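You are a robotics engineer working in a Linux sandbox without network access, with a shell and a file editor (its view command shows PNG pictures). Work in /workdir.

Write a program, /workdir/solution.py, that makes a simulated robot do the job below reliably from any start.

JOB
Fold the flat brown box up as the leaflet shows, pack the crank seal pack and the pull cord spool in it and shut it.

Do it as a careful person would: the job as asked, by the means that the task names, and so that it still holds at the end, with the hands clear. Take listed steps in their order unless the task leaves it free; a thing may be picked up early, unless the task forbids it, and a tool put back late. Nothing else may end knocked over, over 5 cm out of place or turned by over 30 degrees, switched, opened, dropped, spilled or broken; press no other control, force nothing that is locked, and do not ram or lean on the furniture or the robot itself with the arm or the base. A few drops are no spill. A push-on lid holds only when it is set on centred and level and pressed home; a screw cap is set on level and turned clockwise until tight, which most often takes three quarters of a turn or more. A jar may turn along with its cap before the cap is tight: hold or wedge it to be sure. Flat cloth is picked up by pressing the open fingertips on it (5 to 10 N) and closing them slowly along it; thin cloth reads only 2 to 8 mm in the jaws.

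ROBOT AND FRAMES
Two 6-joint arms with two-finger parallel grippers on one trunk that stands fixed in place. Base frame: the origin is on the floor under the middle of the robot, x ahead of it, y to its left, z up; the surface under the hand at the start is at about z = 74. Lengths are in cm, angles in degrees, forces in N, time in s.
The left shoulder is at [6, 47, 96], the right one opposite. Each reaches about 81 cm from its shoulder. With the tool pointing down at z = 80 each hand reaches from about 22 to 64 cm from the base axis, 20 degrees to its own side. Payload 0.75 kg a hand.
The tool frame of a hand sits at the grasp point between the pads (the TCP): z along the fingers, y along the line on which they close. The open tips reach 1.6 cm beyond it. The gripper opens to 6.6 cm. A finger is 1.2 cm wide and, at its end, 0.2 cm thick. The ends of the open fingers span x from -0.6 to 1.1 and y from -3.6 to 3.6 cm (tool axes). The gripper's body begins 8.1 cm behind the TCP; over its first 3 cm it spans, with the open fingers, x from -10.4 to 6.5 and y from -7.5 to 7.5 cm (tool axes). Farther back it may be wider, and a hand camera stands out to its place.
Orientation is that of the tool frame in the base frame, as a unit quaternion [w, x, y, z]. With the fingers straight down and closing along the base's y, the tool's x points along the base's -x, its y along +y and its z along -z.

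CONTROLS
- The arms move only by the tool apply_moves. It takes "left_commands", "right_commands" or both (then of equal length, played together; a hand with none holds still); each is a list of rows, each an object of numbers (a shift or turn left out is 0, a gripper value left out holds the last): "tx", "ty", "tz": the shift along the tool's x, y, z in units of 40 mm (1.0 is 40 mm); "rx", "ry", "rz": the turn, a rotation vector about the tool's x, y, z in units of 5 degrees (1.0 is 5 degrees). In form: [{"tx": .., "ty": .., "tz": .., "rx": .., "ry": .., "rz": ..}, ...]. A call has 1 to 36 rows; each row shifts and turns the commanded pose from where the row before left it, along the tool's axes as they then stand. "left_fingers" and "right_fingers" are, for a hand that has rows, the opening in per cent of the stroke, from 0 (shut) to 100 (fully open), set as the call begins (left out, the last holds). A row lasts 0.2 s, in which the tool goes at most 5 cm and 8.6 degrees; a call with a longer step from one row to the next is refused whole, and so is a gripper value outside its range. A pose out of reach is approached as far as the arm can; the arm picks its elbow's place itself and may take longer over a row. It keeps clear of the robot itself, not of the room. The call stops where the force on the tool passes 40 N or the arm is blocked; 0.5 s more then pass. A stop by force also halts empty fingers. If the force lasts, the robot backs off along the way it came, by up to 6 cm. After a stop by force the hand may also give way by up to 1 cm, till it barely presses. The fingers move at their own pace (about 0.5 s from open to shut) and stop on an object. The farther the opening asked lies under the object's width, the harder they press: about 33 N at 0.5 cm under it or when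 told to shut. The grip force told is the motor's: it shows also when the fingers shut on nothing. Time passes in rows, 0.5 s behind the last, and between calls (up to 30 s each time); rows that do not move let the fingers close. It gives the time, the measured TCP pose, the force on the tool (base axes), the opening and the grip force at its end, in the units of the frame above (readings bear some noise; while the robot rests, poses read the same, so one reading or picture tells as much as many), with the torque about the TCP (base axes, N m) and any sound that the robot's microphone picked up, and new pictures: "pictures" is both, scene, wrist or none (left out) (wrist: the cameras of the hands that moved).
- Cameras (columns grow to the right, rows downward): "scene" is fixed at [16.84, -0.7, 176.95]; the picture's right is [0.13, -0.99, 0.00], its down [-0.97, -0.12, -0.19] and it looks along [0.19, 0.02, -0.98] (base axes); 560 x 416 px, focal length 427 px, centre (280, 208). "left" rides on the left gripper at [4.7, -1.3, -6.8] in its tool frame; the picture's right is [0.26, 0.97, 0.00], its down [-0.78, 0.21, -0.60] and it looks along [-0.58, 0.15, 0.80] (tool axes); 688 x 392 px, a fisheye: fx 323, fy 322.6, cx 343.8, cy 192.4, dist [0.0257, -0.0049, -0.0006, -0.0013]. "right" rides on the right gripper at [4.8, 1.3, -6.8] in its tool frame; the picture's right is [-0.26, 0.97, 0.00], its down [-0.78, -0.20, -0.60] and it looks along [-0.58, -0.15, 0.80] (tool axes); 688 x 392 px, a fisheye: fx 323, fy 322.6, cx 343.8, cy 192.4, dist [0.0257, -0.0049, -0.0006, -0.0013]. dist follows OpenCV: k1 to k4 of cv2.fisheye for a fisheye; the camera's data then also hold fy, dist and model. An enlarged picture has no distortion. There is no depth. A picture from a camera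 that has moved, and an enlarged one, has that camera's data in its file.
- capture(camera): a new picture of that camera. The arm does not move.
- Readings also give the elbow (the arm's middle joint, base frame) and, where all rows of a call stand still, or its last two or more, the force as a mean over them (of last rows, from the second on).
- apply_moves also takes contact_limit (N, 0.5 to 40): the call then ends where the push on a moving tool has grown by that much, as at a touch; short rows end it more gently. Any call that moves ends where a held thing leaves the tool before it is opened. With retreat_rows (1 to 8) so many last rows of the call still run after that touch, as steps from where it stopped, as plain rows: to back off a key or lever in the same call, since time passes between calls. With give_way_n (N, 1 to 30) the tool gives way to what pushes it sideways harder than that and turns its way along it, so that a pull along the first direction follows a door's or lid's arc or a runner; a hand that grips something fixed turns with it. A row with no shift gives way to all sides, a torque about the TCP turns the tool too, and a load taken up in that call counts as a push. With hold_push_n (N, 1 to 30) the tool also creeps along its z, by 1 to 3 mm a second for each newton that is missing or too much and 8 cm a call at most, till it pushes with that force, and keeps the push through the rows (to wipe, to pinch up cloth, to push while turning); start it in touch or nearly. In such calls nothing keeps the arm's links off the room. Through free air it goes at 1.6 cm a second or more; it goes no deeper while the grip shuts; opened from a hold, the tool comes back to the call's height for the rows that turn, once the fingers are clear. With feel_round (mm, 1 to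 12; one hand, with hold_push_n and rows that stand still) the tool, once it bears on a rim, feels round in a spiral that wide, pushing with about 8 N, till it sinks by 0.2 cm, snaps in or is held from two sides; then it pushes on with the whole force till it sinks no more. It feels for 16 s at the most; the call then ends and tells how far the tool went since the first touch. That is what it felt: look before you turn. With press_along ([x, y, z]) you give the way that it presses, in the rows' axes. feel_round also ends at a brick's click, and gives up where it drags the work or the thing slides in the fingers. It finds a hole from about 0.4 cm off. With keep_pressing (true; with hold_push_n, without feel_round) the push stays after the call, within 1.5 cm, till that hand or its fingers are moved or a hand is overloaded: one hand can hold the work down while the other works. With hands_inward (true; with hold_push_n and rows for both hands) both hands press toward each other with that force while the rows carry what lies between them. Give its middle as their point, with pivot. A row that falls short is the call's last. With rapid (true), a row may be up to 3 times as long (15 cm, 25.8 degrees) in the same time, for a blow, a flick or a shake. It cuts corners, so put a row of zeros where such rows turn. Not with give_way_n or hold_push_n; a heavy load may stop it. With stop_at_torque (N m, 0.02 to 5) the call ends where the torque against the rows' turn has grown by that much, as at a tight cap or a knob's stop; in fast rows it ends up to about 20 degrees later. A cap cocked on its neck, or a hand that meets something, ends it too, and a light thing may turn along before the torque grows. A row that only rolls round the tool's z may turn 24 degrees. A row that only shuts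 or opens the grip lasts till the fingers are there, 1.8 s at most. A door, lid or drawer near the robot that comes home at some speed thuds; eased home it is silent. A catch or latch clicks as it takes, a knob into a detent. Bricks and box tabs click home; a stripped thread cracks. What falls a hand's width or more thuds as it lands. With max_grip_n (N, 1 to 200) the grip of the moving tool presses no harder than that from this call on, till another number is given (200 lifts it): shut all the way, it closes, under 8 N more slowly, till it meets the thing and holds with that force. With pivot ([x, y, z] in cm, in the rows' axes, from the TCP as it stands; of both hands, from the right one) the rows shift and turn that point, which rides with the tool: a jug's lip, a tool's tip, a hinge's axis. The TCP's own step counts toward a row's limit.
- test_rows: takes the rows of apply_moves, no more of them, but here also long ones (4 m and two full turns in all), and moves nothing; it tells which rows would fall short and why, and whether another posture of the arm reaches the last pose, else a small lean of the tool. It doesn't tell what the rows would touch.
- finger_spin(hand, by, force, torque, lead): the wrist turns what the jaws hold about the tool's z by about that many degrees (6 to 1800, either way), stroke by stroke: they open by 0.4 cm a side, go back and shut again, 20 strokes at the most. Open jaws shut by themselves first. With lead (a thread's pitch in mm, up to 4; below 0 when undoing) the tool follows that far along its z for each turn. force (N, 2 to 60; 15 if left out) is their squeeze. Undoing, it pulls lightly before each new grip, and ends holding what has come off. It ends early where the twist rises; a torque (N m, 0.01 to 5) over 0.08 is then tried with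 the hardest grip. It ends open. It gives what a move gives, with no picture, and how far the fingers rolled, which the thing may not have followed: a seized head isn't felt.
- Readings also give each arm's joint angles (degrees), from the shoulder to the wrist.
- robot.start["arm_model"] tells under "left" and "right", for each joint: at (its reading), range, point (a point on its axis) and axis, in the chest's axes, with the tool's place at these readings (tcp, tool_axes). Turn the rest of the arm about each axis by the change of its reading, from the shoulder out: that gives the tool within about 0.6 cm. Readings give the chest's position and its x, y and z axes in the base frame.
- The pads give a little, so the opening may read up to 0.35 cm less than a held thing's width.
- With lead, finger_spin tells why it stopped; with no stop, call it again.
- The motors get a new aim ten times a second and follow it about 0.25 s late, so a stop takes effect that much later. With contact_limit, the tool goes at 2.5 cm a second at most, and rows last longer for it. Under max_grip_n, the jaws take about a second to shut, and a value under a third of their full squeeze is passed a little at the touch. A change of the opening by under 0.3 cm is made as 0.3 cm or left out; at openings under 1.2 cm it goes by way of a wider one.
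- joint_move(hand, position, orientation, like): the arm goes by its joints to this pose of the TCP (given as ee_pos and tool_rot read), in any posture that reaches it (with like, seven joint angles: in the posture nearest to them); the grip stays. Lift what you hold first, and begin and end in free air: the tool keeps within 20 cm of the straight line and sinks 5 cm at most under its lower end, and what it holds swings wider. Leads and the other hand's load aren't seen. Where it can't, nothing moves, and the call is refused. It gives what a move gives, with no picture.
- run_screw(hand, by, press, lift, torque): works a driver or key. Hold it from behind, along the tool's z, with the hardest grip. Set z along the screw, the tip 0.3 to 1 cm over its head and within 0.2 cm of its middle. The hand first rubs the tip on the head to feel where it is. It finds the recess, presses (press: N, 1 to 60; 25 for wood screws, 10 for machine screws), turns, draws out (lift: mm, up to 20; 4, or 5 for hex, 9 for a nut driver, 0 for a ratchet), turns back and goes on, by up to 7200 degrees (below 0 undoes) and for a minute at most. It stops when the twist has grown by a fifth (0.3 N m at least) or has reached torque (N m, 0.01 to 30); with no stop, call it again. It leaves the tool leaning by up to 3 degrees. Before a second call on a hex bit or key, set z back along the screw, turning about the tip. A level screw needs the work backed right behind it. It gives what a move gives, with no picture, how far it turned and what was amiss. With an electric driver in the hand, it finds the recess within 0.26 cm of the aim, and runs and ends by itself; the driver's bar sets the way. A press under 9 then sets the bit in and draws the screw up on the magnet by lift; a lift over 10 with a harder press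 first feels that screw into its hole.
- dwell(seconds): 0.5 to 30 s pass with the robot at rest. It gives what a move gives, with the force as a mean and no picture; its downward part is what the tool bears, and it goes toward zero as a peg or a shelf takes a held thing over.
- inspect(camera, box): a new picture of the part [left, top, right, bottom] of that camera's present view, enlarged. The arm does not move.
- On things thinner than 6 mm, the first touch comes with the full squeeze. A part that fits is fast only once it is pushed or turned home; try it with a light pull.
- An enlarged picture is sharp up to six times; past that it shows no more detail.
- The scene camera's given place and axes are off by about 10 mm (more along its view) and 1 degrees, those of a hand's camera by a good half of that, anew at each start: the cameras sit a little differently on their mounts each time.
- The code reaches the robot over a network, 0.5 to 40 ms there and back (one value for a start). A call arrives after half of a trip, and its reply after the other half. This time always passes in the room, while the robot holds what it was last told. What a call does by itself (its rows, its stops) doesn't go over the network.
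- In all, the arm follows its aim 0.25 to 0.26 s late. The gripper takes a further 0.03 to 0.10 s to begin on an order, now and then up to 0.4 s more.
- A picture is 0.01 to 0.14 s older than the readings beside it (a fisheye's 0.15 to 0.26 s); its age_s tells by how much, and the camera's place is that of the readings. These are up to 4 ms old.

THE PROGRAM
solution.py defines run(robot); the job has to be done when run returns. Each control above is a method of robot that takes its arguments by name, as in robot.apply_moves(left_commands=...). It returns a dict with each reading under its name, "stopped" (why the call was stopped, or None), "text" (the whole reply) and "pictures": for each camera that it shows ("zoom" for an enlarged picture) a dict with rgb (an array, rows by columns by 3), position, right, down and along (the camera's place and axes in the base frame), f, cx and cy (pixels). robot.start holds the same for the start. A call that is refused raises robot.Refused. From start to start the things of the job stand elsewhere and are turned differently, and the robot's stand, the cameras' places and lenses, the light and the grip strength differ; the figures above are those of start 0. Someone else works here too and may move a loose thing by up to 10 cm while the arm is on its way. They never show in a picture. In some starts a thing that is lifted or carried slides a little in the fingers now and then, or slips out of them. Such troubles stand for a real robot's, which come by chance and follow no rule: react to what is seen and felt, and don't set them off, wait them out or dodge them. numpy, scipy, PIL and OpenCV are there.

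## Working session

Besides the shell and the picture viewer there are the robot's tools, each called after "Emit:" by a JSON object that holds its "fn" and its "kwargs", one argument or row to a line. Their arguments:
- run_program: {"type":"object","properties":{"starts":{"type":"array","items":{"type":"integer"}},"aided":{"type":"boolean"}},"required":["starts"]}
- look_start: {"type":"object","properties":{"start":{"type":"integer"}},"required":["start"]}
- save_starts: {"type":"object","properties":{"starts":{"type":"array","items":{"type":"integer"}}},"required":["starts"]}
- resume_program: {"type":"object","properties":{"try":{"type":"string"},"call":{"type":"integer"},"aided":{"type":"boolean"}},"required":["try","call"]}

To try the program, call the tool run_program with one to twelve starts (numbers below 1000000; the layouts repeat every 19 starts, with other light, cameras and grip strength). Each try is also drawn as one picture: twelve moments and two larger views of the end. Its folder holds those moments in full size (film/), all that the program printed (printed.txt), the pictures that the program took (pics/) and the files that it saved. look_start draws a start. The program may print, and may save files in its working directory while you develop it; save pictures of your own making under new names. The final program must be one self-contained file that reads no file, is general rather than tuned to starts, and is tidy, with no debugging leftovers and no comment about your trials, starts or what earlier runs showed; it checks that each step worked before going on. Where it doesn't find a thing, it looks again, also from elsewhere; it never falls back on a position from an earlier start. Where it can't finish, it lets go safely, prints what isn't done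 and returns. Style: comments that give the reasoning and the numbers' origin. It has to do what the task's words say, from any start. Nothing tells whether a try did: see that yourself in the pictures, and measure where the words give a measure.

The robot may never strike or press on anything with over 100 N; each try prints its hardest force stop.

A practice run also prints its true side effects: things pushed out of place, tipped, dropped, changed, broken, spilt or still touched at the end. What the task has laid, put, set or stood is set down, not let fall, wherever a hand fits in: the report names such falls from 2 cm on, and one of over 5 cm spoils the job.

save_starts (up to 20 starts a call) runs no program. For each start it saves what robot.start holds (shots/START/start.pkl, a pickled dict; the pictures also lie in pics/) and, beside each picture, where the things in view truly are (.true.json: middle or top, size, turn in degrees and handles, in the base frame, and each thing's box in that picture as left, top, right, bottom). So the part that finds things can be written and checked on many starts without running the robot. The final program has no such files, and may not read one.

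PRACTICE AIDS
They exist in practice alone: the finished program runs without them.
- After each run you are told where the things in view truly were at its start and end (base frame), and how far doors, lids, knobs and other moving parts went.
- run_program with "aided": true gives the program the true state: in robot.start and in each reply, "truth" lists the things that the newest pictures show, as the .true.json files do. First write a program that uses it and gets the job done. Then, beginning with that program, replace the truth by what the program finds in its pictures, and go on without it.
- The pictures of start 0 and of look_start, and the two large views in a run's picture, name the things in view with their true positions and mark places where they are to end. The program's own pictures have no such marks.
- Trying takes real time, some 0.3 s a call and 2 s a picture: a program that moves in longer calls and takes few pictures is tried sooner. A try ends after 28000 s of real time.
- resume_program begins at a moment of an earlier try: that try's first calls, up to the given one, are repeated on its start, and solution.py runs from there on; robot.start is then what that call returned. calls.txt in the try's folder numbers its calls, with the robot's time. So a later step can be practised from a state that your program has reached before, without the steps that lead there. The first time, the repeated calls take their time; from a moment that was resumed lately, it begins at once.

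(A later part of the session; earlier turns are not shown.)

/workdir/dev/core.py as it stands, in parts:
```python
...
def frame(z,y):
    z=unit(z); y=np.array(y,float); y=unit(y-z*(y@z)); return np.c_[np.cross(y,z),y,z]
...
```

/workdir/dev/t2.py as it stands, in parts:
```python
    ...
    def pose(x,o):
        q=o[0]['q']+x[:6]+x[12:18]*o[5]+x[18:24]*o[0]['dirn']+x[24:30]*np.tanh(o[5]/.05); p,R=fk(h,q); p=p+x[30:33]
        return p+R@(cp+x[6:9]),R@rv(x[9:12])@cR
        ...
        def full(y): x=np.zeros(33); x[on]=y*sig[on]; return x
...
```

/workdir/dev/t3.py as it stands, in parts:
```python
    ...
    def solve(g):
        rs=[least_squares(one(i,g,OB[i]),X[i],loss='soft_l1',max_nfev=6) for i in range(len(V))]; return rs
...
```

```bash
mkdir -p /workdir/src && cd /workdir/src && cat > a_math.py <<'E'
import time

import cv2
import numpy as np
from scipy.ndimage import map_coordinates
from scipy.spatial.transform import Rotation


class Trouble(Exception):
    """A step cannot be done; the message says which."""


# ---------------------------------------------------------------- geometry

def vec(*a):
    return np.array(a if len(a) > 1 else a[0], float)


def norm(v):
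    return float(np.linalg.norm(v))


def unit(v):
    return vec(v) / norm(v)


def sind(a):
    return np.sin(np.radians(a))


def cosd(a):
    return np.cos(np.radians(a))


def atan2d(y, x):
    return np.degrees(np.arctan2(y, x))


def rot(v):
    """Matrix of a rotation vector given in degrees."""
    return Rotation.from_rotvec(np.radians(v)).as_matrix()


def rotvec(R):
    return np.degrees(Rotation.from_matrix(R).as_rotvec())


def rot_x(a):
    c, s = cosd(a), sind(a)
    return np.array([[1, 0, 0], [0, c, -s], [0, s, c]])


def rot_y(a):
    c, s = cosd(a), sind(a)
    return np.array([[c, 0, s], [0, 1, 0], [-s, 0, c]])


def rot_z(a):
    c, s = cosd(a), sind(a)
    return np.array([[c, -s, 0], [s, c, 0], [0, 0, 1]])


def axes(z, y):
    """Tool orientation with the fingers along z, closing as nearly along y as that allows."""
    z = unit(z)
    y = unit(vec(y) - z * (vec(y) @ z))
    return np.c_[np.cross(y, z), y, z]


def nudge(pose, x):
    """A pose (place, axes) shifted by x[:3] and turned about its own origin by x[3:]."""
    return pose[0] + x[:3], rot(x[3:6]) @ pose[1]


def compose(a, b):
    return a[0] + a[1] @ b[0], a[1] @ b[1]


def invert(a):
    return -a[1].T @ a[0], a[1].T


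def jacobian(f, x, step=1e-3):
    r = f(x)
    return r, np.array([(f(x + step * e) - r) / step for e in np.eye(len(x))]).T


HANDS = ("left", "right")
TABLE = 74.0
DOWN = np.diag([-1.0, 1.0, -1.0])
E
cat > b_arm.py <<'E'
from a_math import *  #dev


# ---------------------------------------------------------------- the arms

# Links as robot.start["arm_model"] gives them with all joints at zero (cm).
UPPER_ARM, FOREARM, HAND = vec(5.955, 0, 30), 30.0, 19.97
JOINT_LOW, JOINT_HIGH = vec(-175, -104, 2, -175, -105, -175), vec(175, 70, 178, 175, 126, 175)
# Middle of the shut fingers' end, in the tool frame.
TIP = vec(0.41, 0, 1.6)


class Arm:
    """One arm: kinematics, the errors of its readings, and the lag of its soft joints.

    "Motor" angles are those that the robot reads and aims at; "true" ones differ from
    them by offsets that are measured with the hand's camera (see Scene.calibrate).
    """

    def __init__(self, name, start):
        self.name = name
        self.side = 1 if name == "left" else -1
        self.shoulder = vec(start["chest position"]) + vec(start["arm_model"][name]["point"][1])
        # The left arm counts its three roll joints the other way round.
        self.signs = vec(-1, 1, 1, -1, 1, -1) if name == "left" else np.ones(6)
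        self.errors = np.zeros(len(ERROR_SPREAD))
        self.heading = np.zeros(6)
        # Where a joint comes to rest against its aim, after moving down (row 0) or up
        # (row 1). The shoulder's grows with its load and is kept per N m of it.
        self.lag = np.array([[0.08, 0.22, 0.55, 0.0, 0.25, 0.2], [-0.15, -0.06, -0.45, -0.3, 0.0, -0.15]])
        self.lag_count = np.ones((2, 6))
        self.read(start)
        self.resync()

    def chain(self, q):
        """Elbow, wrist centre and tool axes at joint angles q."""
        waist = rot_z(q[0])
        fore = waist @ rot_y(q[1] + q[2])
        elbow = self.shoulder + waist @ rot_y(q[1]) @ UPPER_ARM
        return elbow, elbow + fore[:, 2] * FOREARM, fore @ rot_z(q[3]) @ rot_y(q[4]) @ rot_z(q[5])

    def fk(self, q):
        _, wrist, R = self.chain(q)
        return wrist + R[:, 2] * HAND, R

    def ik(self, pose, near=None):
        """Joint angles (elbow up, wrist bent forward) for a TCP pose; None if too far."""
        p, R = pose
        w = p - R[:, 2] * HAND - self.shoulder
        reach, upper = np.hypot(w[0], w[1]), norm(UPPER_ARM)
        kink = atan2d(UPPER_ARM[0], UPPER_ARM[2])
        c = (w @ w - upper ** 2 - FOREARM ** 2) / (2 * upper * FOREARM)
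        if abs(c) > 1:
            return None
        bend = np.degrees(np.arccos(c))
        waist, elbow = atan2d(w[1], w[0]), bend + kink
        shoulder = atan2d(reach, w[2]) - atan2d(FOREARM * sind(bend), upper + FOREARM * c) - kink
        M = (rot_z(waist) @ rot_y(shoulder + elbow)).T @ R
        q = vec(waist, shoulder, elbow, atan2d(M[1, 2], M[0, 2]),
                np.degrees(np.arccos(np.clip(M[2, 2], -1, 1))), atan2d(M[2, 1], -M[2, 0]))
        if near is not None:
            q[3::2] += 360 * np.round((near[3::2] - q[3::2]) / 360)
        return q

    def load(self, q):
        """Rough gravity torque on the shoulder, N m (three lumped links of under 1 kg)."""
        elbow, wrist, R = self.chain(q)
        out = vec(cosd(q[0]), sind(q[0]), 0)
        moment = 0.95 * elbow + 1.35 * wrist + 7.2 * R[:, 2] - 2.3 * self.shoulder
        return max(0.098 * moment @ out, 2.5)

    def offsets(self, q, errors=None):
        e = self.errors if errors is None else errors
        return e[:6] + vec(0, e[12] * (self.load(q) - 8), 0, 0, 0, 0)

    def true_pose(self, q=None, errors=None):
        q = self.q if q is None else q
        return self.fk(q + self.offsets(q, errors))

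    def mount(self, errors=None):
        """The camera's pose in the tool frame."""
        e = self.errors if errors is None else errors
        s = self.side
        nominal = axes((-0.5767, 0.1529 * s, 0.8025), (-0.7758, 0.2053 * s, -0.5966))
        return nudge((vec(4.75, -1.26 * s, -6.76), nominal), e[6:12])

    def camera_pose(self, q=None, errors=None):
        return compose(self.true_pose(q, errors), self.mount(errors))

    def motor_angles(self, pose, near=None):
        """Motor angles that put the TCP truly at the pose; None where the joints can't."""
        q = self.ik(pose, near)
        if q is None:
            return None
        q = q - self.offsets(q)
        # Keep off the joint limits, the stretched elbow and the straight wrist.
        if np.any(q < JOINT_LOW + 3) or np.any(q > JOINT_HIGH - 3) or q[2] < 22 or q[4] < 8:
            return None
        return q

    def read(self, reply):
        n = self.name
        w, x, y, z = reply[n + "_tool_rot"]
        self.read_pose = vec(reply[n + "_ee_pos"]), Rotation.from_quat([x, y, z, w]).as_matrix()
        self.q = vec(reply[n + "_joint angles"])[[0, 1, 3, 4, 5, 6]] * self.signs
        # The pose is read more finely than the angles (0.1 mm against 0.1 degree).
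        fine = self.ik(self.read_pose, self.q)
        if fine is not None and np.abs(fine - self.q).max() < 1:
            self.q = (self.q + fine) / 2
        self.force = vec(reply[n + "_contact_force"])
        self.opening = reply[n + "_opening"]

    def resync(self):
        """The robot's commanded pose has become the measured one (start, or after a stop)."""
        self.command, self.goal, self.aim = self.read_pose, self.q.copy(), self.q.copy()
        self.heading = np.zeros(6)

    def expected_lag(self, q):
        share = (1 + self.heading) / 2
        return (self.lag[0] * (1 - share) + self.lag[1] * share) * vec(1, self.load(q), 1, 1, 1, 1)

    def learn_lag(self, moved):
        """After a move through free air, update the lag of the joints that moved clearly."""
        seen = (self.q - self.aim) / vec(1, self.load(self.q), 1, 1, 1, 1)
        for j in np.flatnonzero((np.abs(moved) > 2.5) & (np.abs(self.heading) == 1)):
            k = int(self.heading[j] > 0)
            self.lag_count[k, j] = min(self.lag_count[k, j] + 1, 4)
            self.lag[k, j] += (seen[j] - self.lag[k, j]) / self.lag_count[k, j]

    def rows(self, path):
        """apply_moves rows for a list of motor angles, aimed ahead by the joints' lag."""
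        out = []
        p, R = self.command
        for q in path:
            self.heading = np.clip(self.heading + (q - self.goal) / 0.1, -1, 1)
            self.goal, self.aim = q, q - self.expected_lag(q)
            p1, R1 = self.fk(self.aim)
            shift, turn = R.T @ (p1 - p), rotvec(R.T @ R1)
            # A row may go 5 cm and 8.6 degrees; the rest is made up in the next one.
            k = min(1, 4.9 / max(norm(shift), 1e-9), 8.4 / max(norm(turn), 1e-9))
            shift, turn = k * shift, k * turn
            values = np.r_[shift / 4, turn / 5]
            out.append({key: float(v) for key, v in zip(("tx", "ty", "tz", "rx", "ry", "rz"), values)})
            p, R = p + R @ shift, R @ rot(turn)
        self.command = p, R
        return out

    def straight(self, q, pose, speed, turn=7.0):
        """Motor angles, one a row, from q to a true pose; the fingertips go in a straight line."""
        p0, R0 = self.true_pose(q)
        t0, t1 = p0 + R0 @ TIP, pose[0] + pose[1] @ TIP
        d = rotvec(R0.T @ pose[1])
        n = max(1, int(np.ceil(max(norm(t1 - t0) / speed, norm(d) / turn) - 1e-3)))
        path = []
        for i in range(1, n + 1):
            R = R0 @ rot(d * i / n)
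            q = self.motor_angles((t0 + (t1 - t0) * i / n - R @ TIP, R), q)
            if q is None:
                raise Trouble(f"the {self.name} hand cannot reach {np.round(pose[0], 1)}")
            path.append(q)
        return path

    def sweep(self, q0, q1, speed=4.0, turn=7.5):
        """Motor angles, one a row, that go evenly in every joint from q0 to q1."""
        poses = [self.fk(q0 + (q1 - q0) * t) for t in np.linspace(0, 1, 7)]
        pace = max(max(norm(a[0] - b[0]) / speed, norm(rotvec(a[1].T @ b[1])) / turn)
                   for a, b in zip(poses, poses[1:]))
        n = max(1, int(np.ceil(6 * pace)))
        return [q0 + (q1 - q0) * i / n for i in range(1, n + 1)]


# Expected size of an arm's errors: six joint offsets (degrees; the task gives 2 to 6 for the
# tool), the camera's shift (cm) and turn on its mount, and the shoulder's sag per N m.
ERROR_SPREAD = vec(1.5, 1.5, 1.5, 4, 3, 4, 0.5, 0.5, 0.6, 0.4, 0.4, 0.4, 0.1)
E
cat > c_cam.py <<'E'
from b_arm import *  #dev


# ---------------------------------------------------------------- pictures

class Picture:
    """A picture with its lens model and the colour measure that tells card from the table."""

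    def __init__(self, data):
        self.pose = vec(data["position"]), axes(data["along"], data["down"])
        self.f = vec(data["f"], data.get("fy", data["f"]))
        self.c = vec(data["cx"], data["cy"]) - 0.5
        self.fisheye = data["dist"] if data.get("model") == "fisheye" else None
        self.rgb = cv2.GaussianBlur(np.asarray(data["rgb"], np.float32), (0, 0), 0.7)
        self.light = self.rgb.sum(2)
        self.red_blue = self.rgb[..., 0] - self.rgb[..., 2]
        # About +0.2 on brown card, -0.2 on the blue table, near 0 on grey, white and black.
        self.warmth = self.red_blue / (self.light + 30)

    def project(self, points, pose=None):
        p, R = pose or self.pose
        d = (points - p) @ R
        if self.fisheye is None:
            return self.c + self.f * d[..., :2] / np.maximum(d[..., 2:], 1e-3)
        r = np.maximum(np.hypot(d[..., 0], d[..., 1]), 1e-9)
        t = np.minimum(np.arctan2(r, d[..., 2]), 1.6)
        return self.c + self.f * d[..., :2] * (t * self.stretch(t) / r)[..., None]

    def stretch(self, t):
        k, t2 = self.fisheye, t * t
        return 1 + t2 * (k[0] + t2 * (k[1] + t2 * (k[2] + t2 * k[3])))

    def on_plane(self, pixels, z, pose=None):
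        """Where the rays through these pixels meet the level plane at height z."""
        p, R = pose or self.pose
        m = (np.asarray(pixels, float) - self.c) / self.f
        if self.fisheye is not None:
            r = np.maximum(np.linalg.norm(m, axis=-1, keepdims=True), 1e-9)
            t = r
            for _ in range(6):
                t = r / self.stretch(t)
            m = m * np.tan(np.minimum(t, 1.5)) / r
        d = np.concatenate([m, np.ones_like(m[..., :1])], -1) @ R.T
        return p + d * ((z - p[2]) / np.minimum(d[..., 2:], -1e-3))

    @staticmethod
    def sample(image, pixels, outside=np.nan):
        return map_coordinates(image, [pixels[..., 1], pixels[..., 0]], order=1, cval=outside)

    def across(self, points, along, outward, pose):
        """Pixels of edge points, and the edges' unit normals in the picture."""
        x = self.project(points, pose)
        t = self.project(points + 0.05 * along, pose) - x
        n = np.c_[t[:, 1], -t[:, 0]] / (np.linalg.norm(t, axis=1)[:, None] + 1e-9)
        side = ((self.project(points + 0.05 * outward, pose) - x) * n).sum(1)
        return x, n * np.where(side < 0, -1, 1)[:, None]

    def find_steps(self, x, n, reach, score, value):
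        """Search along the normals for the best-scoring step; place it by the fall of `value`.

        score(inside, before, after, outside) gets sample positions 2.5 and 1 px to either side.
        Returns which points have a step, and its pixels.
        """
        s = np.arange(-reach - 2.5, reach + 2.51, 0.5)
        line = x[:, None] + s[None, :, None] * n[:, None]
        g = np.nan_to_num(score(line))
        s = s[5:-5]
        best = (g * np.exp(-0.5 * (s / reach) ** 2)).argmax(1)
        v = np.nan_to_num(self.sample(value, line))
        window = np.abs(np.arange(len(s))[None] - best[:, None]) <= 4
        fall = (np.maximum(v[:, 4:-6] - v[:, 6:-4], 0) * window) ** 2
        shift = (fall * s).sum(1) / (fall.sum(1) + 1e-9)
        return g[np.arange(len(x)), best] > 0, x + shift[:, None] * n

    def card_edges(self, x, n, reach):
        """Steps from card (inside) to table (outside)."""
        def score(line):
            w = self.sample(self.warmth, line)
            fall = w[:, 3:-7] - w[:, 7:-3]
            return fall * (fall > 0.06) * (w[:, :-10] > 0.1) * (w[:, 10:] < -0.03)
        return self.find_steps(x, n, reach, score, self.red_blue)

    def dark_edges(self, x, n, reach):
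        """Steps from a black finger (inside) to anything lighter."""
        def score(line):
            v = np.log(self.sample(self.light, line) + 20)
            rise = v[:, 8:-2] - v[:, 2:-8]
            return rise * (rise > 0.3)
        return self.find_steps(x, n, reach, score, -self.light)


def robust_step(residuals, J, scale):
    """Normal equations of pixel residuals, with those far beyond `scale` played down.

    Neighbouring edge points err alike, so three of them count as one.
    """
    w = 1 / (scale ** 2 + residuals ** 2) / 3
    return J.T @ (J * w[:, None]), J.T @ (w * residuals)


def finger_edges(opening):
    """Points on the three straight edges by which the hand's camera sees each fingertip.

    Measured on the fingers: the end runs from x = -0.08 to 0.9 at z = 1.6; going back, the
    pad's far edge leaves it with slopes 0.353 (x) and 0.096 (y), the back's near edge with
    0.208 and 0.41.
    """
    edges = [((-0.08, 0, 1.6), (-0.353, 0.096, -1), (-1, 0, 0), np.linspace(0.3, 5, 12)),
             ((-0.08, 0, 1.6), (1, 0, 0), (0, 0, 1), np.linspace(0.2, 0.8, 5)),
             ((0.896, 0.256, 1.6), (0.208, 0.41, -1), (1, 1, 0), np.linspace(0.3, 3.2, 10))]
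    rows = np.array([[(vec(a) + vec(0, opening / 2, 0) + t * vec(d)) * (1, s, 1),
                      unit(d) * (1, s, 1), vec(out) * (1, s, 1)]
                     for s in (1, -1) for a, d, out, ts in edges for t in ts])
    return rows[:, 0], rows[:, 1], rows[:, 2]


def fit_mount(picture, arm):
    """The camera's error on its mount, from the open fingers in its picture.

    Returns the six errors and their information matrix, or None if the fingers don't stand out.
    """
    points, along, outward = finger_edges(arm.opening)
    nominal = arm.mount(np.zeros(len(ERROR_SPREAD)))
    prior = np.diag(1 / ERROR_SPREAD[6:12] ** 2)
    seeds = [arm.errors[6:12]] + [np.r_[s * e, 0, 0, 0] for e in np.diag([0.6, 0.6, 1.0]) for s in (1, -1)]
    for x in seeds:
        for reach in (30, 30, 15, 8, 4, 3):
            pixels, n = picture.across(points, along, outward, nudge(nominal, x))
            good, seen = picture.dark_edges(pixels, n, reach)
            for _ in range(3):
                r, J = jacobian(lambda e: ((picture.project(points, nudge(nominal, e)) - seen) * n).sum(1)[good], x)
                H, g = robust_step(r, J, max(0.4, reach / 5))
                x = x - np.linalg.solve(H + prior, g + prior @ x)
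        if (np.abs(r) < 1).sum() >= 0.8 * len(points):
            return x, H
    return None
E
cat > /workdir/dev/t6.py <<'E'
import sys;sys.path.insert(0,'/workdir/src')
from c_cam import *
import pickle
np.set_printoptions(precision=2,suppress=True,linewidth=200)
t=time.time()
for i in range(19):
    s=pickle.load(open(f'/workdir/shots/{i}/start.pkl','rb')); o=[]
    for h in HANDS:
        a=Arm(h,s); f=fit_mount(Picture(s['pictures'][h]),a); o.append(None if f is None else f[0])
    print(i,*o,a.load(a.q).round(1))
print(time.time()-t)
E
python3 /workdir/dev/t6.py
```

```text
0 [ 0.68 -0.13  0.1  -0.14  0.28  0.24] [-0.73 -0.3   1.59 -0.27 -0.1  -0.04] 6.7
1 [ 0.19 -0.01 -0.5  -0.    0.01  0.03] [ 0.04  0.02  0.05 -0.06 -0.2   0.4 ] 5.6
2 [ 0.85 -0.48 -1.12  0.52 -0.05 -0.66] [ 0.47  0.06  0.14  0.16  0.   -0.13] 5.6
3 [ 0.28 -0.3   0.03 -0.32  0.05  0.32] [-0.16 -0.21  0.35  0.07 -0.1  -0.38] 6.2
4 [ 0.28  0.12 -0.27  0.24 -0.06 -0.03] [ 0.22  0.66 -1.02  0.08  0.   -0.2 ] 6.7
5 [ 0.63 -0.55  0.95  0.08 -0.09  0.29] [-0.35  0.21  0.   -0.43 -0.24  0.28] 5.7
6 [-0.36 -0.11  0.38  0.66 -0.06 -0.37] [ 0.28 -0.12 -0.15 -0.1   0.11  0.02] 4.8
7 [-0.02 -0.56 -0.32 -0.03 -0.21 -0.06] [ 0.3  -0.69 -0.43 -0.05  0.17  0.22] 6.9
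8 [-0.21  0.13  0.36 -0.35 -0.2   0.07] [-0.3  -0.35 -0.58  0.49  0.12  0.19] 6.5
9 [ 0.26 -0.04 -1.29  0.06 -0.18  0.09] [-0.87  0.08  1.86  0.14  0.04  0.05] 5.1
10 [-0.27 -0.22  0.57  0.4  -0.3  -0.09] [-0.12 -0.88  0.8   0.03  0.28  0.42] 6.9
11 [ 0.4  -0.64 -0.21 -0.25  0.31  0.38] [-0.22 -0.01 -0.32  0.27 -0.19 -0.17] 6.2
12 [ 0.11  0.93  0.09 -0.36  0.12 -0.37] [-0.35 -0.23  0.52 -0.15  0.22  0.27] 6.0
13 [-0.32 -0.08  0.33  0.04  0.03  0.55] [ 0.22 -0.59  0.4   0.06  0.16 -0.01] 5.6
14 [-0.12 -0.34  0.43  0.01  0.02  0.12] [-0.51 -0.07  0.2   0.18 -0.17 -0.01] 7.9
15 [-0.23 -0.4   0.63 -0.25 -0.14 -0.23] [-0.11 -0.11  0.25  0.33  0.26 -0.26] 7.2
16 [-0.41  0.08  0.23  0.01 -0.03 -0.17] [-0.53  0.71  0.08 -0.27 -0.02 -0.13] 6.6
17 [-0.28 -0.16 -0.14  0.26 -0.2  -0.4 ] [ 0.08  0.37  0.99 -0.36  0.26  0.47] 6.7
18 [ 0.35  0.15  0.04  0.23  0.28 -0.47] [ 0.71 -0.52 -1.16  0.12  0.04 -0.04] 5.7
0.9334542751312256
```

```bash
cd /workdir/src && cat > d_card.py <<'E'
from c_cam import *  #dev


# ---------------------------------------------------------------- the box

# The box frame has its origin on the table under the middle of the bottom panel, with v along
# the blank toward the lid and u across it. Outlines (cm) are measured on the flat blank.
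CARD = 0.3
HALF_U, HALF_V, WALL = 8.65, 7.65, 5.8
LID_HALF, LID_LENGTH = 8.2, 14.31


def both_halves(half):
    return half + [(-u, v) for u, v in reversed(half)]


def make_panels():
    """name: (parent, point on its crease, crease axis for folding up, outline)."""
    to_front, to_back = (-1, 0, 0), (1, 0, 0)
    panels = {
        "bottom": (None, (0, 0), to_back, both_halves([(8.65, -7.65), (8.65, 7.65)])),
        "front": ("bottom", (0, -7.65), to_front, both_halves([(8.8, -13.47), (8.8, -7.65)])),
        "top": ("front", (0, -13.47), to_front, both_halves([(8.33, -14.15), (8.36, -13.47)])),
        "inner": ("top", (0, -14.15), to_front, both_halves(
            [(3.0, -19.77), (3.25, -20.07), (6.3, -20.07), (6.52, -19.77), (8.05, -19.77), (8.33, -14.15)])),
        "back": ("bottom", (0, 7.65), to_back, both_halves([(8.63, 7.65), (8.63, 13.44)])),
        "lid": ("back", (0, 13.44), to_back, both_halves([(8.2, 13.44), (8.2, 27.75)])),
        "flap": ("lid", (0, 27.75), to_back, both_halves([(7.7, 27.75), (6.5, 32.67)])),
    }
    side = [(8.65, -7.36), (14.42, -7.36), (14.42, 7.36), (8.65, 7.36)]
    ear = [(8.97, 7.32), (14.22, 7.32), (14.22, 11.31), (13.2, 13.31), (8.97, 13.31)]
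    wing = [(8.2, 14.15), (9.15, 14.35), (10.0, 14.9), (11.1, 16.03), (12.12, 17.6), (13.12, 19.57),
            (13.12, 25.1), (8.2, 27.07)]
    for s, mark in ((1, "+"), (-1, "-")):
        def flip(outline, t=1):
            return [(s * u, t * v) for u, v in outline][::s * t]
        panels["side" + mark] = ("bottom", (s * 8.65, 0), (0, -s, 0), flip(side))
        panels["front ear" + mark] = ("side" + mark, (0, -7.32), to_front, flip(ear, -1))
        panels["back ear" + mark] = ("side" + mark, (0, 7.32), to_back, flip(ear))
        panels["wing" + mark] = ("lid", (s * 8.2, 0), (0, -s, 0), flip(wing))
    return panels


PANELS = make_panels()
CREASES = list(PANELS)[1:]
SLOTS = [[(s * 4.765 + a * 1.835, -6.98 + b * 0.24) for a, b in ((-1, -1), (-1, 1), (1, 1), (1, -1))]
         for s in (1, -1)]


def fold(angles):
    """Pose of each panel in the box frame; a panel's flat (u, v, height over mid-card) is its own frame."""
    poses = {"bottom": (vec(0, 0, CARD / 2), np.eye(3))}
    for name in CREASES:
        parent, (u, v), axis, _ = PANELS[name]
        R = rot_x(axis[0] * angles[name]) if axis[0] else rot_y(axis[1] * angles[name])
        poses[name] = compose(poses[parent], (vec(u, v, 0) - R @ vec(u, v, 0), R))
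    return poses


def on_panel(angles, name, u, v, height=0.0):
    p, R = fold(angles)[name]
    return p + R @ vec(u, v, height)


def edge_samples():
    """Points along every panel's outline and the slots: panel number, place, direction."""
    rows = []
    for i, (name, panel) in enumerate(PANELS.items()):
        for outline in [panel[3]] + (SLOTS if name == "bottom" else []):
            for a, b in zip(vec(outline), np.roll(vec(outline), -1, 0)):
                length = norm(b - a)
                if length > 0.9:
                    for t in np.linspace(0.25, length - 0.25, max(2, int(length / 0.6))):
                        rows.append(np.r_[i, a + (b - a) * t / length, 0, (b - a) / length, 0])
    rows = np.array(rows)
    return rows[:, 0].astype(int), rows[:, 1:4], rows[:, 4:7]


EDGE_PANEL, EDGE_POINT, EDGE_ALONG = edge_samples()


def stacked(angles):
    poses = list(fold(angles).values())
    return np.array([p for p, _ in poses]), np.array([R for _, R in poses])


def inside(outline, points):
    a = vec(outline)
    b = np.roll(a, -1, 0)
    x, y = points[:, :1], points[:, 1:2]
    crosses = (a[:, 1] > y) != (b[:, 1] > y)
    at = a[:, 0] + (y - a[:, 1]) * (b[:, 0] - a[:, 0]) / (b[:, 1] - a[:, 1] + 1e-12)
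    return (crosses & (x < at)).sum(1) % 2 == 1


def card_hits(angles, eye, points):
    """For rays from the eye through the points: how far along (1 = at the point) each panel is met."""
    hits = np.full((len(points), len(PANELS)), np.inf)
    for i, ((name, (p, R)), panel) in enumerate(zip(fold(angles).items(), PANELS.values())):
        o, d = (eye - p) @ R, (points - eye) @ R
        t = -o[2] / np.where(np.abs(d[:, 2]) < 1e-9, 1e-9, d[:, 2])
        at = o[:2] + t[:, None] * d[:, :2]
        met = (t > 0) & inside(panel[3], at)
        if name == "bottom":
            met &= ~(inside(SLOTS[0], at) | inside(SLOTS[1], at))
        hits[met, i] = t[met]
    return hits


def silhouette(picture, pose, angles, reach):
    """Match the model's outline against the table in a picture (pose: camera in the box frame).

    Returns the matched points (panel number, place on it), their pixels and normals, and the
    panel numbers of all the points that should have shown.
    """
    shifts, turns = stacked(angles)
    R = turns[EDGE_PANEL]
    along = np.einsum("nij,nj->ni", R, EDGE_ALONG)
    face = R[:, :, 2]
    outward = np.cross(along, face)
    middle = shifts[EDGE_PANEL] + np.einsum("nij,nj->ni", R, EDGE_POINT)
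    # Of the card's two faces, the one whose edge lies farther out makes the outline.
    beyond = np.cross(along, middle - pose[0])
    beyond *= np.sign((beyond * outward).sum(1))[:, None] / np.linalg.norm(beyond, axis=1)[:, None]
    height = np.sign((beyond * face).sum(1)) * CARD / 2
    points = middle + height[:, None] * face
    x, n = picture.across(points, along, beyond, pose)
    rows, columns = picture.light.shape
    shows = (np.isinf(card_hits(angles, pose[0], points + 0.2 * beyond)).all(1)
             & ((points - pose[0]) @ pose[1][:, 2] > 1)
             & (x > 3).all(1) & (x < (columns - 4, rows - 4)).all(1))
    good, seen = picture.card_edges(x[shows], n[shows], reach)
    local = EDGE_POINT + height[:, None] * (0, 0, 1)
    return EDGE_PANEL[shows][good], local[shows][good], seen[good], n[shows][good], EDGE_PANEL[shows]


def table_map(views, cell=0.5):
    """The table from above, x from 0 to 80 and y from -60 to 80: +1 card, -1 table, 0 anything else."""
    x, y = np.meshgrid(np.arange(0, 80, cell), np.arange(-60, 80, cell), indexing="ij")
    points = np.stack([x, y, np.full_like(x, TABLE + CARD)], -1)
    votes = np.zeros_like(x)
    for picture, pose in views:
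        pixels = picture.project(points, pose)
        warmth = picture.sample(picture.warmth, pixels, 0)
        lit = (picture.sample(picture.light, pixels, 0) > 110) & ((points - pose[0]) @ pose[1][:, 2] > 1)
        votes += lit * ((warmth > 0.11) * 1.0 - (warmth < -0.04))
    return np.clip(votes, -1, 1).astype(np.float32)


def find_blank(views, cell=0.5):
    """Best match of the flat blank's shape anywhere on the table: score (up to 1) and (x, y, yaw)."""
    half = int(38 / cell)
    seen = cv2.copyMakeBorder(table_map(views, cell), half, half, half, half, cv2.BORDER_CONSTANT, value=0)
    best = (-1, None)
    for yaw in range(-180, 180, 3):
        shape = np.zeros((2 * half + 1,) * 2, np.uint8)
        for panel in PANELS.values():
            outline = vec(panel[3]) @ rot_z(yaw)[:2, :2].T / cell + half
            cv2.fillPoly(shape, [np.int32(np.round(outline[:, ::-1] * 16))], 1, shift=4)
        # Card just inside the outline and table just outside it count alike, so that a plain
        # brown floor or wall scores nothing.
        ring = cv2.getStructuringElement(cv2.MORPH_ELLIPSE, (13, 13))
        outer, inner = cv2.dilate(shape, ring) - shape, shape - 0.8 * cv2.erode(shape, ring)
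        pattern = (inner / inner.sum() - outer / outer.sum()).astype(np.float32) / 2
        _, score, _, (j, i) = cv2.minMaxLoc(cv2.matchTemplate(seen, pattern, cv2.TM_CCORR))
        if score > best[0]:
            best = (score, vec(i * cell, j * cell - 60, yaw))
    return best


def box_pose(place):
    return vec(place[0], place[1], TABLE), rot_z(place[2])
E
cat > /workdir/dev/t7.py <<'E'
import sys;sys.path.insert(0,'/workdir/src')
from d_card import *
import pickle,json
np.set_printoptions(precision=2,suppress=True,linewidth=200)
t=time.time()
for i in range(19):
    s=pickle.load(open(f'/workdir/shots/{i}/start.pkl','rb')); p=Picture(s['pictures']['scene'])
    b=json.load(open(f'/workdir/shots/{i}/pics/000_scene.true.json'))['things'][0]
    sc,x=find_blank([(p,p.pose)]); print(i,round(sc,2),x-np.r_[b['centre'][:2],b['yaw']],end=' | ')
print(time.time()-t)
E
python3 /workdir/dev/t7.py
```

```text
0 0.48 [0.9 1.6 0. ] | 1 0.77 [-0.5  1.   1. ] | 2 0.73 [-1.6  2.9  0. ] | 3 0.56 [0.2 1.  2. ] | 4 0.68 [ 3.  -1.2  0. ] | 5 0.46 [ 2.7 -0.6 -2. ] | 6 0.63 [-1.2 -1.8  1. ] | 7 0.51 [-0.9  0.8  1. ] | 8 0.67 [-1.1  0.3 -2. ] | 9 0.61 [ 1.5  0.4 -1. ] | 10 0.79 [-0.2 -0.4 -1. ] | 11 0.59 [2.  0.9 0. ] | 12 0.62 [-1.  -0.4 -1. ] | 13 0.69 [-0.7 -0.8  0. ] | 14 0.58 [-0.3 -3.3  0. ] | 15 0.49 [-1.3 -2.9  0. ] | 16 0.6 [-0.3 -2.7  3. ] | 17 0.66 [-1.  -2.4  1. ] | 18 0.59 [ 2.2 -1.3  1. ] | 6.39168119430542
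```

```bash
cd /workdir/src && cat > e_scene.py <<'E'
from d_card import *  #dev


# ---------------------------------------------------------------- what is known

N_ERRORS = len(ERROR_SPREAD)
PART = {"left": slice(0, N_ERRORS), "right": slice(N_ERRORS, 2 * N_ERRORS),
        "scene": slice(2 * N_ERRORS, 2 * N_ERRORS + 6)}
PLACE = slice(2 * N_ERRORS + 6, 2 * N_ERRORS + 9)
ANGLES = slice(PLACE.stop, PLACE.stop + len(CREASES))
# What the error model leaves unexplained in a single picture (cm, degrees): play in the joints.
PICTURE_SPREAD = vec(0.08, 0.08, 0.08, 0.2, 0.2, 0.2)


class View:
    """A picture, the camera that took it and, for a hand's camera, the arm's angles then."""

    def __init__(self, camera, data, arm=None):
        self.camera, self.picture, self.arm = camera, Picture(data), arm
        self.q = arm.q.copy() if arm else None
        self.slack = np.zeros(6)

    def world_pose(self, state):
        errors = state[PART[self.camera]]
        return self.arm.camera_pose(self.q, errors) if self.arm else nudge(self.picture.pose, errors)

    def box_pose(self, state):
        return compose(invert(box_pose(state[PLACE])), self.world_pose(state))


class Scene:
    """A Kalman filter over the errors of arms and cameras, the box's place and its creases."""

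    def __init__(self, arms):
        self.arms = arms
        self.state = np.zeros(ANGLES.stop)
        self.cov = np.diag(np.r_[ERROR_SPREAD, ERROR_SPREAD, 1, 1, 1.5, 1, 1, 1, 3, 3, 4,
                                 [0.2] * len(CREASES)] ** 2)
        self.adopt(self.state)

    def adopt(self, state):
        self.state = state
        for hand, arm in self.arms.items():
            arm.errors = state[PART[hand]]

    @property
    def place(self):
        return self.state[PLACE]

    @property
    def angles(self):
        return dict(zip(CREASES, self.state[ANGLES]))

    def doubt(self, crease):
        i = ANGLES.start + CREASES.index(crease)
        return self.cov[i, i] ** 0.5

    def expect(self, crease, angle, spread):
        """Forget what was known of a crease: it has been moved to about this angle."""
        i = ANGLES.start + CREASES.index(crease)
        self.state[i], self.cov[i], self.cov[:, i] = angle, 0, 0
        self.cov[i, i] = spread ** 2

    def unsettle(self, shift, turn, place=None):
        """The box may have slid and turned by about this much (from `place`, if given)."""
        if place is not None:
            self.state[PLACE] = place
        self.cov[PLACE, PLACE] += np.diag(vec(shift, shift, turn) ** 2)

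    def learn_mount(self, view):
        found = fit_mount(view.picture, view.arm)
        if found is None:
            return False
        seen, information = found
        rows = np.eye(len(self.state))[PART[view.camera]][6:12]
        # The finger's measured shape is itself good to about 0.3 mm and 0.2 degrees.
        noise = np.linalg.inv(information + 1e-3 * np.eye(6)) + np.diag(vec(0.03, 0.03, 0.05, 0.2, 0.2, 0.2) ** 2)
        gain = self.cov @ rows.T @ np.linalg.inv(rows @ self.cov @ rows.T + noise)
        self.adopt(self.state + gain @ (seen - rows @ self.state))
        self.cov = self.cov - gain @ rows @ self.cov
        return True

    def evidence(self, view, state, matches, scale):
        """One picture's normal equations on the state, with its own slack eliminated."""
        panel, local, seen, normals, _ = matches
        base = view.box_pose(state)

        def residuals(y):
            shifts, turns = stacked(dict(zip(CREASES, y[6:])))
            points = shifts[panel] + np.einsum("nij,nj->ni", turns[panel], local)
            return ((view.picture.project(points, nudge(base, y[:6])) - seen) * normals).sum(1)

        r, J = jacobian(residuals, np.r_[view.slack, state[ANGLES]])
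        H, g = robust_step(r, J, scale)
        chain = np.zeros((len(H), len(state)))
        chain[6:, ANGLES] = np.eye(len(CREASES))
        for i in np.r_[PART[view.camera], PLACE]:
            p, R = view.box_pose(state + 1e-3 * (np.arange(len(state)) == i))
            chain[:6, i] = np.r_[p - base[0], rotvec(R @ base[1].T)] / 1e-3
        own = np.diag(1 / PICTURE_SPREAD ** 2)
        inverse, pull, link = np.linalg.inv(H[:6, :6] + own), g[:6] + own @ view.slack, H[:6] @ chain
        return (chain.T @ H @ chain - link.T @ inverse @ link, chain.T @ g - link.T @ inverse @ pull,
                lambda step: view.slack - inverse @ (pull + link @ step), r)

    def fit(self, views, reaches, first=None):
        """Fit the state to the pictures without adopting it.

        Returns the state, its covariance, and per panel how many outline points fit within a
        pixel or so and how many should have shown.
        """
        prior = np.linalg.inv(self.cov)
        state = (self.state if first is None else first).copy()
        for view in views:
            view.slack = np.zeros(6)
        for reach in reaches:
            angles = dict(zip(CREASES, state[ANGLES]))
            matches = [silhouette(v.picture, nudge(v.box_pose(state), v.slack), angles, reach) for v in views]
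            for _ in range(2):
                parts = [self.evidence(v, state, m, max(0.5, reach / 5)) for v, m in zip(views, matches)]
                H = prior + sum(p[0] for p in parts)
                step = -np.linalg.solve(H, prior @ (state - self.state) + sum(p[1] for p in parts))
                state = state + step
                for view, part in zip(views, parts):
                    view.slack = part[2](step)
        fitting = sum(np.bincount(m[0][np.abs(p[3]) < 1.2], minlength=len(PANELS)) for m, p in zip(matches, parts))
        due = sum(np.bincount(m[4], minlength=len(PANELS)) for m in matches)
        return state, np.linalg.inv(H), fitting, due

    def update(self, views, reaches=(20, 12, 7, 4, 2.5), firsts=(None,), least=25):
        """Adopt the best fit from these first guesses, if at least `least` points bear it out."""
        state, cov, fitting, due = max((self.fit(views, reaches, f) for f in firsts), key=lambda f: f[2].sum())
        self.fitting, self.due = dict(zip(PANELS, fitting)), dict(zip(PANELS, due))
        if fitting.sum() < least:
            return False
        self.adopt(state)
        self.cov = cov
        return True
E
cat > f_rig.py <<'E'
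from e_scene import *  #dev


# ---------------------------------------------------------------- moving

class Rig:
    """Both arms, moved by true poses, and the cameras."""

    def __init__(self, robot):
        self.robot, self.reply = robot, robot.start
        self.arms = {hand: Arm(hand, robot.start) for hand in HANDS}
        self.scene = Scene(self.arms)

    def take(self, reply):
        self.reply = reply
        for arm in self.arms.values():
            arm.read(reply)

    def play(self, paths, fingers=None, wait=0, free=False, **options):
        """Run paths of motor angles (hand: list) together; False if the robot cut them short.

        fingers gives openings in cm; wait adds rows at rest; free says that nothing is touched
        on the way, so that the joints' lag can be learned from it.
        """
        count = max(max(len(path) for path in paths.values()) + wait, 1)
        paths = {hand: list(path) + [path[-1] if len(path) else self.arms[hand].goal] * (count - len(path))
                 for hand, path in paths.items()}
        for hand, width in (fingers or {}).items():
            options[hand + "_fingers"] = float(np.clip(100 * width / 6.6, 0, 100))
        for i in range(0, count, 36):
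            before = {hand: self.arms[hand].q for hand in paths}
            rows = {hand + "_commands": self.arms[hand].rows(path[i:i + 36]) for hand, path in paths.items()}
            self.take(self.robot.apply_moves(**rows, **options))
            trace(self, paths)  #dev
            if self.reply["stopped"] or "out of reach" in self.reply["text"]:
                for hand in paths:
                    self.arms[hand].resync()
                return False
        if free:
            for hand in paths:
                self.arms[hand].learn_lag(self.arms[hand].q - before[hand])
        return True

    def path(self, hand, poses, speed=2.5, turn=7.0):
        """Motor angles through true poses, in straight lines at `speed` cm a row."""
        arm = self.arms[hand]
        path = [arm.goal]
        for pose in poses:
            path += arm.straight(path[-1], pose, speed, turn)
        return path[1:]

    def move(self, speed=2.5, turn=7.0, left=None, right=None, **options):
        given = {"left": left, "right": right}
        return self.play({h: self.path(h, p, speed, turn) for h, p in given.items() if p is not None}, **options)

    def views(self, *cameras):
        return [View(c, self.robot.capture(camera=c)["pictures"][c], self.arms.get(c)) for c in cameras]

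    def to_world(self, pose):
        return compose(box_pose(self.scene.place), pose)

    def tip(self, hand):
        """Where the middle of the fingertips truly is, in the box frame."""
        p, R = compose(invert(box_pose(self.scene.place)), self.arms[hand].true_pose())
        return p + R @ TIP
E
cat > /workdir/src/dev.py <<'E'
import numpy as np,pickle,json,builtins,cv2,os
np.set_printoptions(precision=2,suppress=True,linewidth=220)
def log(*a):
    with open('log.txt','a') as f: print(*a,file=f)
builtins.log=log
def trace(rig,paths):
    from f_rig import compose,invert,box_pose,TIP
    r=rig.reply; ex=[l[:260] for l in r['text'].split('\n') if not l.startswith(('left_','right_','time_s','chest','left joints','right joints','stops so'))and l.strip()]
    s='#%d t%.1f'%(rig.robot._n if isinstance(rig.robot._n,int) else 0,r['time_s'])
    for h in paths:
        a=rig.arms[h]; B=invert(box_pose(rig.scene.place)); p,R=compose(B,a.true_pose(a.goal)); g=p+R@TIP
        s+=f' {h[0].upper()}{g} e{rig.tip(h)-g} F{np.round(B[1]@a.force).astype(int)} o{a.opening:.1f}'
    log(s,*ex)
builtins.trace=trace
def overlay(scene,v,name=None):
    from f_rig import stacked,EDGE_PANEL,EDGE_POINT,nudge,silhouette
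    pose=nudge(v.box_pose(scene.state),v.slack); sh,tu=stacked(scene.angles)
    P=sh[EDGE_PANEL]+np.einsum('nij,nj->ni',tu[EDGE_PANEL],EDGE_POINT); im=(255*(v.picture.rgb/255).clip(0,1)**.75).astype('u1')
    for x in v.picture.project(P,pose):
        if np.abs(x).max()<2000: cv2.circle(im,tuple(np.int32(np.round(x))),0,(255,0,0),-1)
    for x in silhouette(v.picture,pose,scene.angles,2)[2]: cv2.circle(im,tuple(np.int32(np.round(x))),0,(0,255,0),-1)
    if name: os.makedirs('ov',exist_ok=True); cv2.imwrite('ov/'+name+'.png',im[...,::-1])
    return im
builtins.overlay=overlay
def truth(rig,label=''):
    T={t['name'][15:] if t['name'].startswith('flat') else t['name']:t for t in rig.truth} if getattr(rig,'truth',None) else {}
    b=T.get('',None)
    log('TRUTH',label,(b['centre'],b['yaw'],b['tilt']) if b else None,{k.replace('right ','+').replace('left ','-'):t['now'] for k,t in T.items() if 'now' in t and abs(t['now'])>.5})
def snap(rig,label='',p=None,w=22):
    from f_rig import box_pose
    c=rig.scenecam; p=np.array(p if p is not None else (0,0,3),float); p=box_pose(rig.scene.place)[0]+box_pose(rig.scene.place)[1]@p
    d=p-c['position']; z=d@c['along']; x,y=c['cx']+c['f']*(d@c['right'])/z, c['cy']+c['f']*(d@c['down'])/z
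    w=min(w*c['f']/z,279); x=np.clip(x,w,560-w); y=np.clip(y,w*.74,416-w*.74)
    r=rig.robot.inspect(camera='scene',box=[int(x-w),int(y-w*.74),int(x+w),int(y+w*.74)]); rig.truth=r.get('truth'); truth(rig,label); return r
builtins.snap=snap; builtins.truth=truth
def save(rig,name):
    rb=rig.robot; rig.robot=None; rp=rig.reply; rig.reply={k:v for k,v in rp.items() if k!='pictures'}
    pickle.dump(rig,open(name+'.pkl','wb')); rig.robot=rb; rig.reply=rp; log('SAVED',name,'at call',rb._n)
builtins.save=save
E
cat > /workdir/solution.py <<'E'
import sys
sys.path.insert(0,'/workdir/src')
import dev
from f_rig import *
def run(robot):
    rig=Rig(robot); sc=rig.scene; rig.scenecam={k:v for k,v in robot.start['pictures']['scene'].items() if k!='rgb'}
    v=View('scene',robot.start['pictures']['scene']); s,x=find_blank([(v.picture,v.picture.pose)]); sc.state[PLACE]=x; log(s,x)
    for h in HANDS: log(sc.learn_mount(View(h,robot.start['pictures'][h],rig.arms[h])))
    log(sc.update([v],(12,7,4,2.5)),sc.place)
    prior=(sc.state.copy(),sc.cov.copy()); allv=[]
    cx=float(np.clip(sc.place[0],32,40)); cy=sc.place[1]+5
    # dx, dy (outward), z, lean toward +x, lean inward, roll
    for k,(dx,dy,z,lx,ly,ro) in enumerate([(-4,16,92,0,0,-60),(-2,13,86,25,35,-75),(0,13,85,-15,15,-10),(-2,14,84,20,0,-130),(-4,13,83,35,20,-30)]):
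        P={}
        for h,a in rig.arms.items():
            s=a.side; R=rot((-s*ly,-lx,0))@rot_z(s*ro)@DOWN
            q=a.motor_angles((vec(cx+dx,cy+s*dy,z),R)); log(h,q)
            if q is not None: P[h]=a.sweep(a.goal,q)
        rig.play(P,free=True)
        vs=rig.views(*P); t=time.time(); ok=sc.update(vs,(40,30,20,12,7,4,2.5) if k<2 else (20,12,7,4,2.5)); allv+=vs
        log(ok,sc.place,sum(sc.fitting.values()),sum(sc.due.values()),time.time()-t,'\n',sc.state[:13],sc.state[13:26],[v.slack for v in vs])
        for v in vs: overlay(sc,v,f'{k}{v.camera}')
    first=sc.state.copy(); sc.state,sc.cov=prior; sc.update(allv,(4,2.5),(first,))
    log(sc.place,'\n',sc.state[:13],sc.state[13:26],'\n',np.sqrt(np.diag(sc.cov)),'\n',np.array([v.slack for v in allv]),[a.lag for a in rig.arms.values()])
    save(rig,'cal')
E
```

```text
(no output)
```

Emit:
{"fn": "run_program", "kwargs": {
  "starts": [1],
  "aided": true
}}

```text
start 1: the program ran to its end; ended at 20 s after 15 calls; force stops 0; side effects: none; picture: runs/007_start1/film.png
truly, at the start (base frame, cm): flat brown box middle [32.0, 11.5, 74.1], turned 2.0 degrees; crank seal pack middle [30.2, -30.9, 74.9], turned -1.0 degrees; flat brown box inside top [32.0, 11.6, 74.3], turned 2.0 degrees; pull cord spool middle [34.4, -18.1, 75.0], turned -73.0 degrees; flat brown box front wall middle [32.4, 0.9, 74.1], turned to -0.0 degrees (shut 90.0, open 0.0); flat brown box wall top middle [32.4, -2.3, 74.1], turned to -0.0 degrees (shut 90.0, open 0.0); flat brown box left front ear middle [20.8, 0.9, 74.1], turned to -0.0 degrees (shut 90.0, open 0.0); flat brown box left side middle [20.5, 11.1, 74.1], turned to -0.0 degrees (shut 90.0, open 0.0); flat brown box inner wall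 middle [32.5, -5.5, 74.1], turned to -0.0 degrees (shut 90.0, open 0.0); flat brown box right front ear middle [43.9, 1.5, 74.1], turned to -0.0 degrees (shut 90.0, open 0.0); flat brown box right side middle [43.6, 11.8, 74.1], turned to -0.0 degrees (shut 90.0, open 0.0); flat brown box back wall middle [31.7, 22.0, 74.1], turned to -0.0 degrees (shut 90.0, open 0.0); flat brown box left back ear middle [20.2, 21.4, 74.1], turned to 0.0 degrees (shut 90.0, open 0.0); flat brown box right back ear middle [43.3, 22.1, 74.1], turned to 0.0 degrees (shut 90.0, open 0.0); flat brown box lid middle [31.4, 32.1, 74.1], turned to 0.0 degrees (shut 90.0, open 0.0); flat brown box left lid wing middle [21.0, 32.1, 74.1], turned to 0.0 degrees (shut 90.0, open 0.0)
truly, at the end (base frame, cm): flat brown box middle [32.0, 11.5, 74.1], turned 2.0 degrees; crank seal pack middle [30.2, -30.9, 74.9], turned -1.0 degrees; flat brown box inside top [32.0, 11.6, 74.3], turned 2.0 degrees; pull cord spool middle [34.4, -18.1, 75.0], turned -73.0 degrees; flat brown box lid middle [31.4, 32.1, 74.1], turned to 0.0 degrees (shut 90.0, open 0.0); flat brown box front wall middle [32.4, 0.9, 74.1], turned to -0.0 degrees (shut 90.0, open 0.0); flat brown box left lid wing middle [21.0, 32.1, 74.1], turned to 0.0 degrees (shut 90.0, open 0.0); flat brown box wall top middle [32.4, -2.3, 74.1], turned to -0.0 degrees (shut 90.0, open 0.0); flat brown box left front ear middle [20.8, 0.9, 74.1], turned to -0.0 degrees (shut 90.0, open 0.0); flat brown box back wall middle [31.7, 22.0, 74.1], turned to -0.0 degrees (shut 90.0, open 0.0); flat brown box left side middle [20.5, 11.1, 74.1], turned to -0.0 degrees (shut 90.0, open 0.0); flat brown box inner wall middle [32.5, -5.5, 74.1],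 turned to -0.0 degrees (shut 90.0, open 0.0); flat brown box left back ear middle [20.2, 21.4, 74.1], turned to 0.0 degrees (shut 90.0, open 0.0); flat brown box lid flap middle [31.2, 41.7, 74.1], turned to 0.0 degrees (shut 90.0, open 0.0); flat brown box right lid wing middle [41.8, 32.7, 74.1], turned to 0.0 degrees (shut 90.0, open 0.0); flat brown box right front ear middle [43.9, 1.5, 74.1], turned to -0.0 degrees (shut 90.0, open 0.0)
truly, parts that move: flat brown box front wall turns from 90 (shut) to 0 (open) degrees: -0 at the start, -0 to -0 on the way, -0 at the end; flat brown box wall top turns from 90 (shut) to 0 (open) degrees: -0 at the start, -0 to -0 on the way, -0 at the end; flat brown box left front ear turns from 90 (shut) to 0 (open) degrees: -0 at the start, -0 to -0 on the way, -0 at the end; flat brown box left side turns from 90 (shut) to 0 (open) degrees: -0 at the start, -0 to -0 on the way, -0 at the end; flat brown box inner wall turns from 90 (shut) to 0 (open) degrees: -0 at the start, -0 to -0 on the way, -0 at the end; flat brown box right front ear turns from 90 (shut) to 0 (open) degrees: -0 at the start, -0 to -0 on the way, -0 at the end; flat brown box right side turns from 90 (shut) to 0 (open) degrees: -0 at the start, -0 to -0 on the way, -0 at the end; flat brown box back wall turns from 90 (shut) to 0 (open) degrees: -0 at the start, -0 to -0 on the way, -0 at the end
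```

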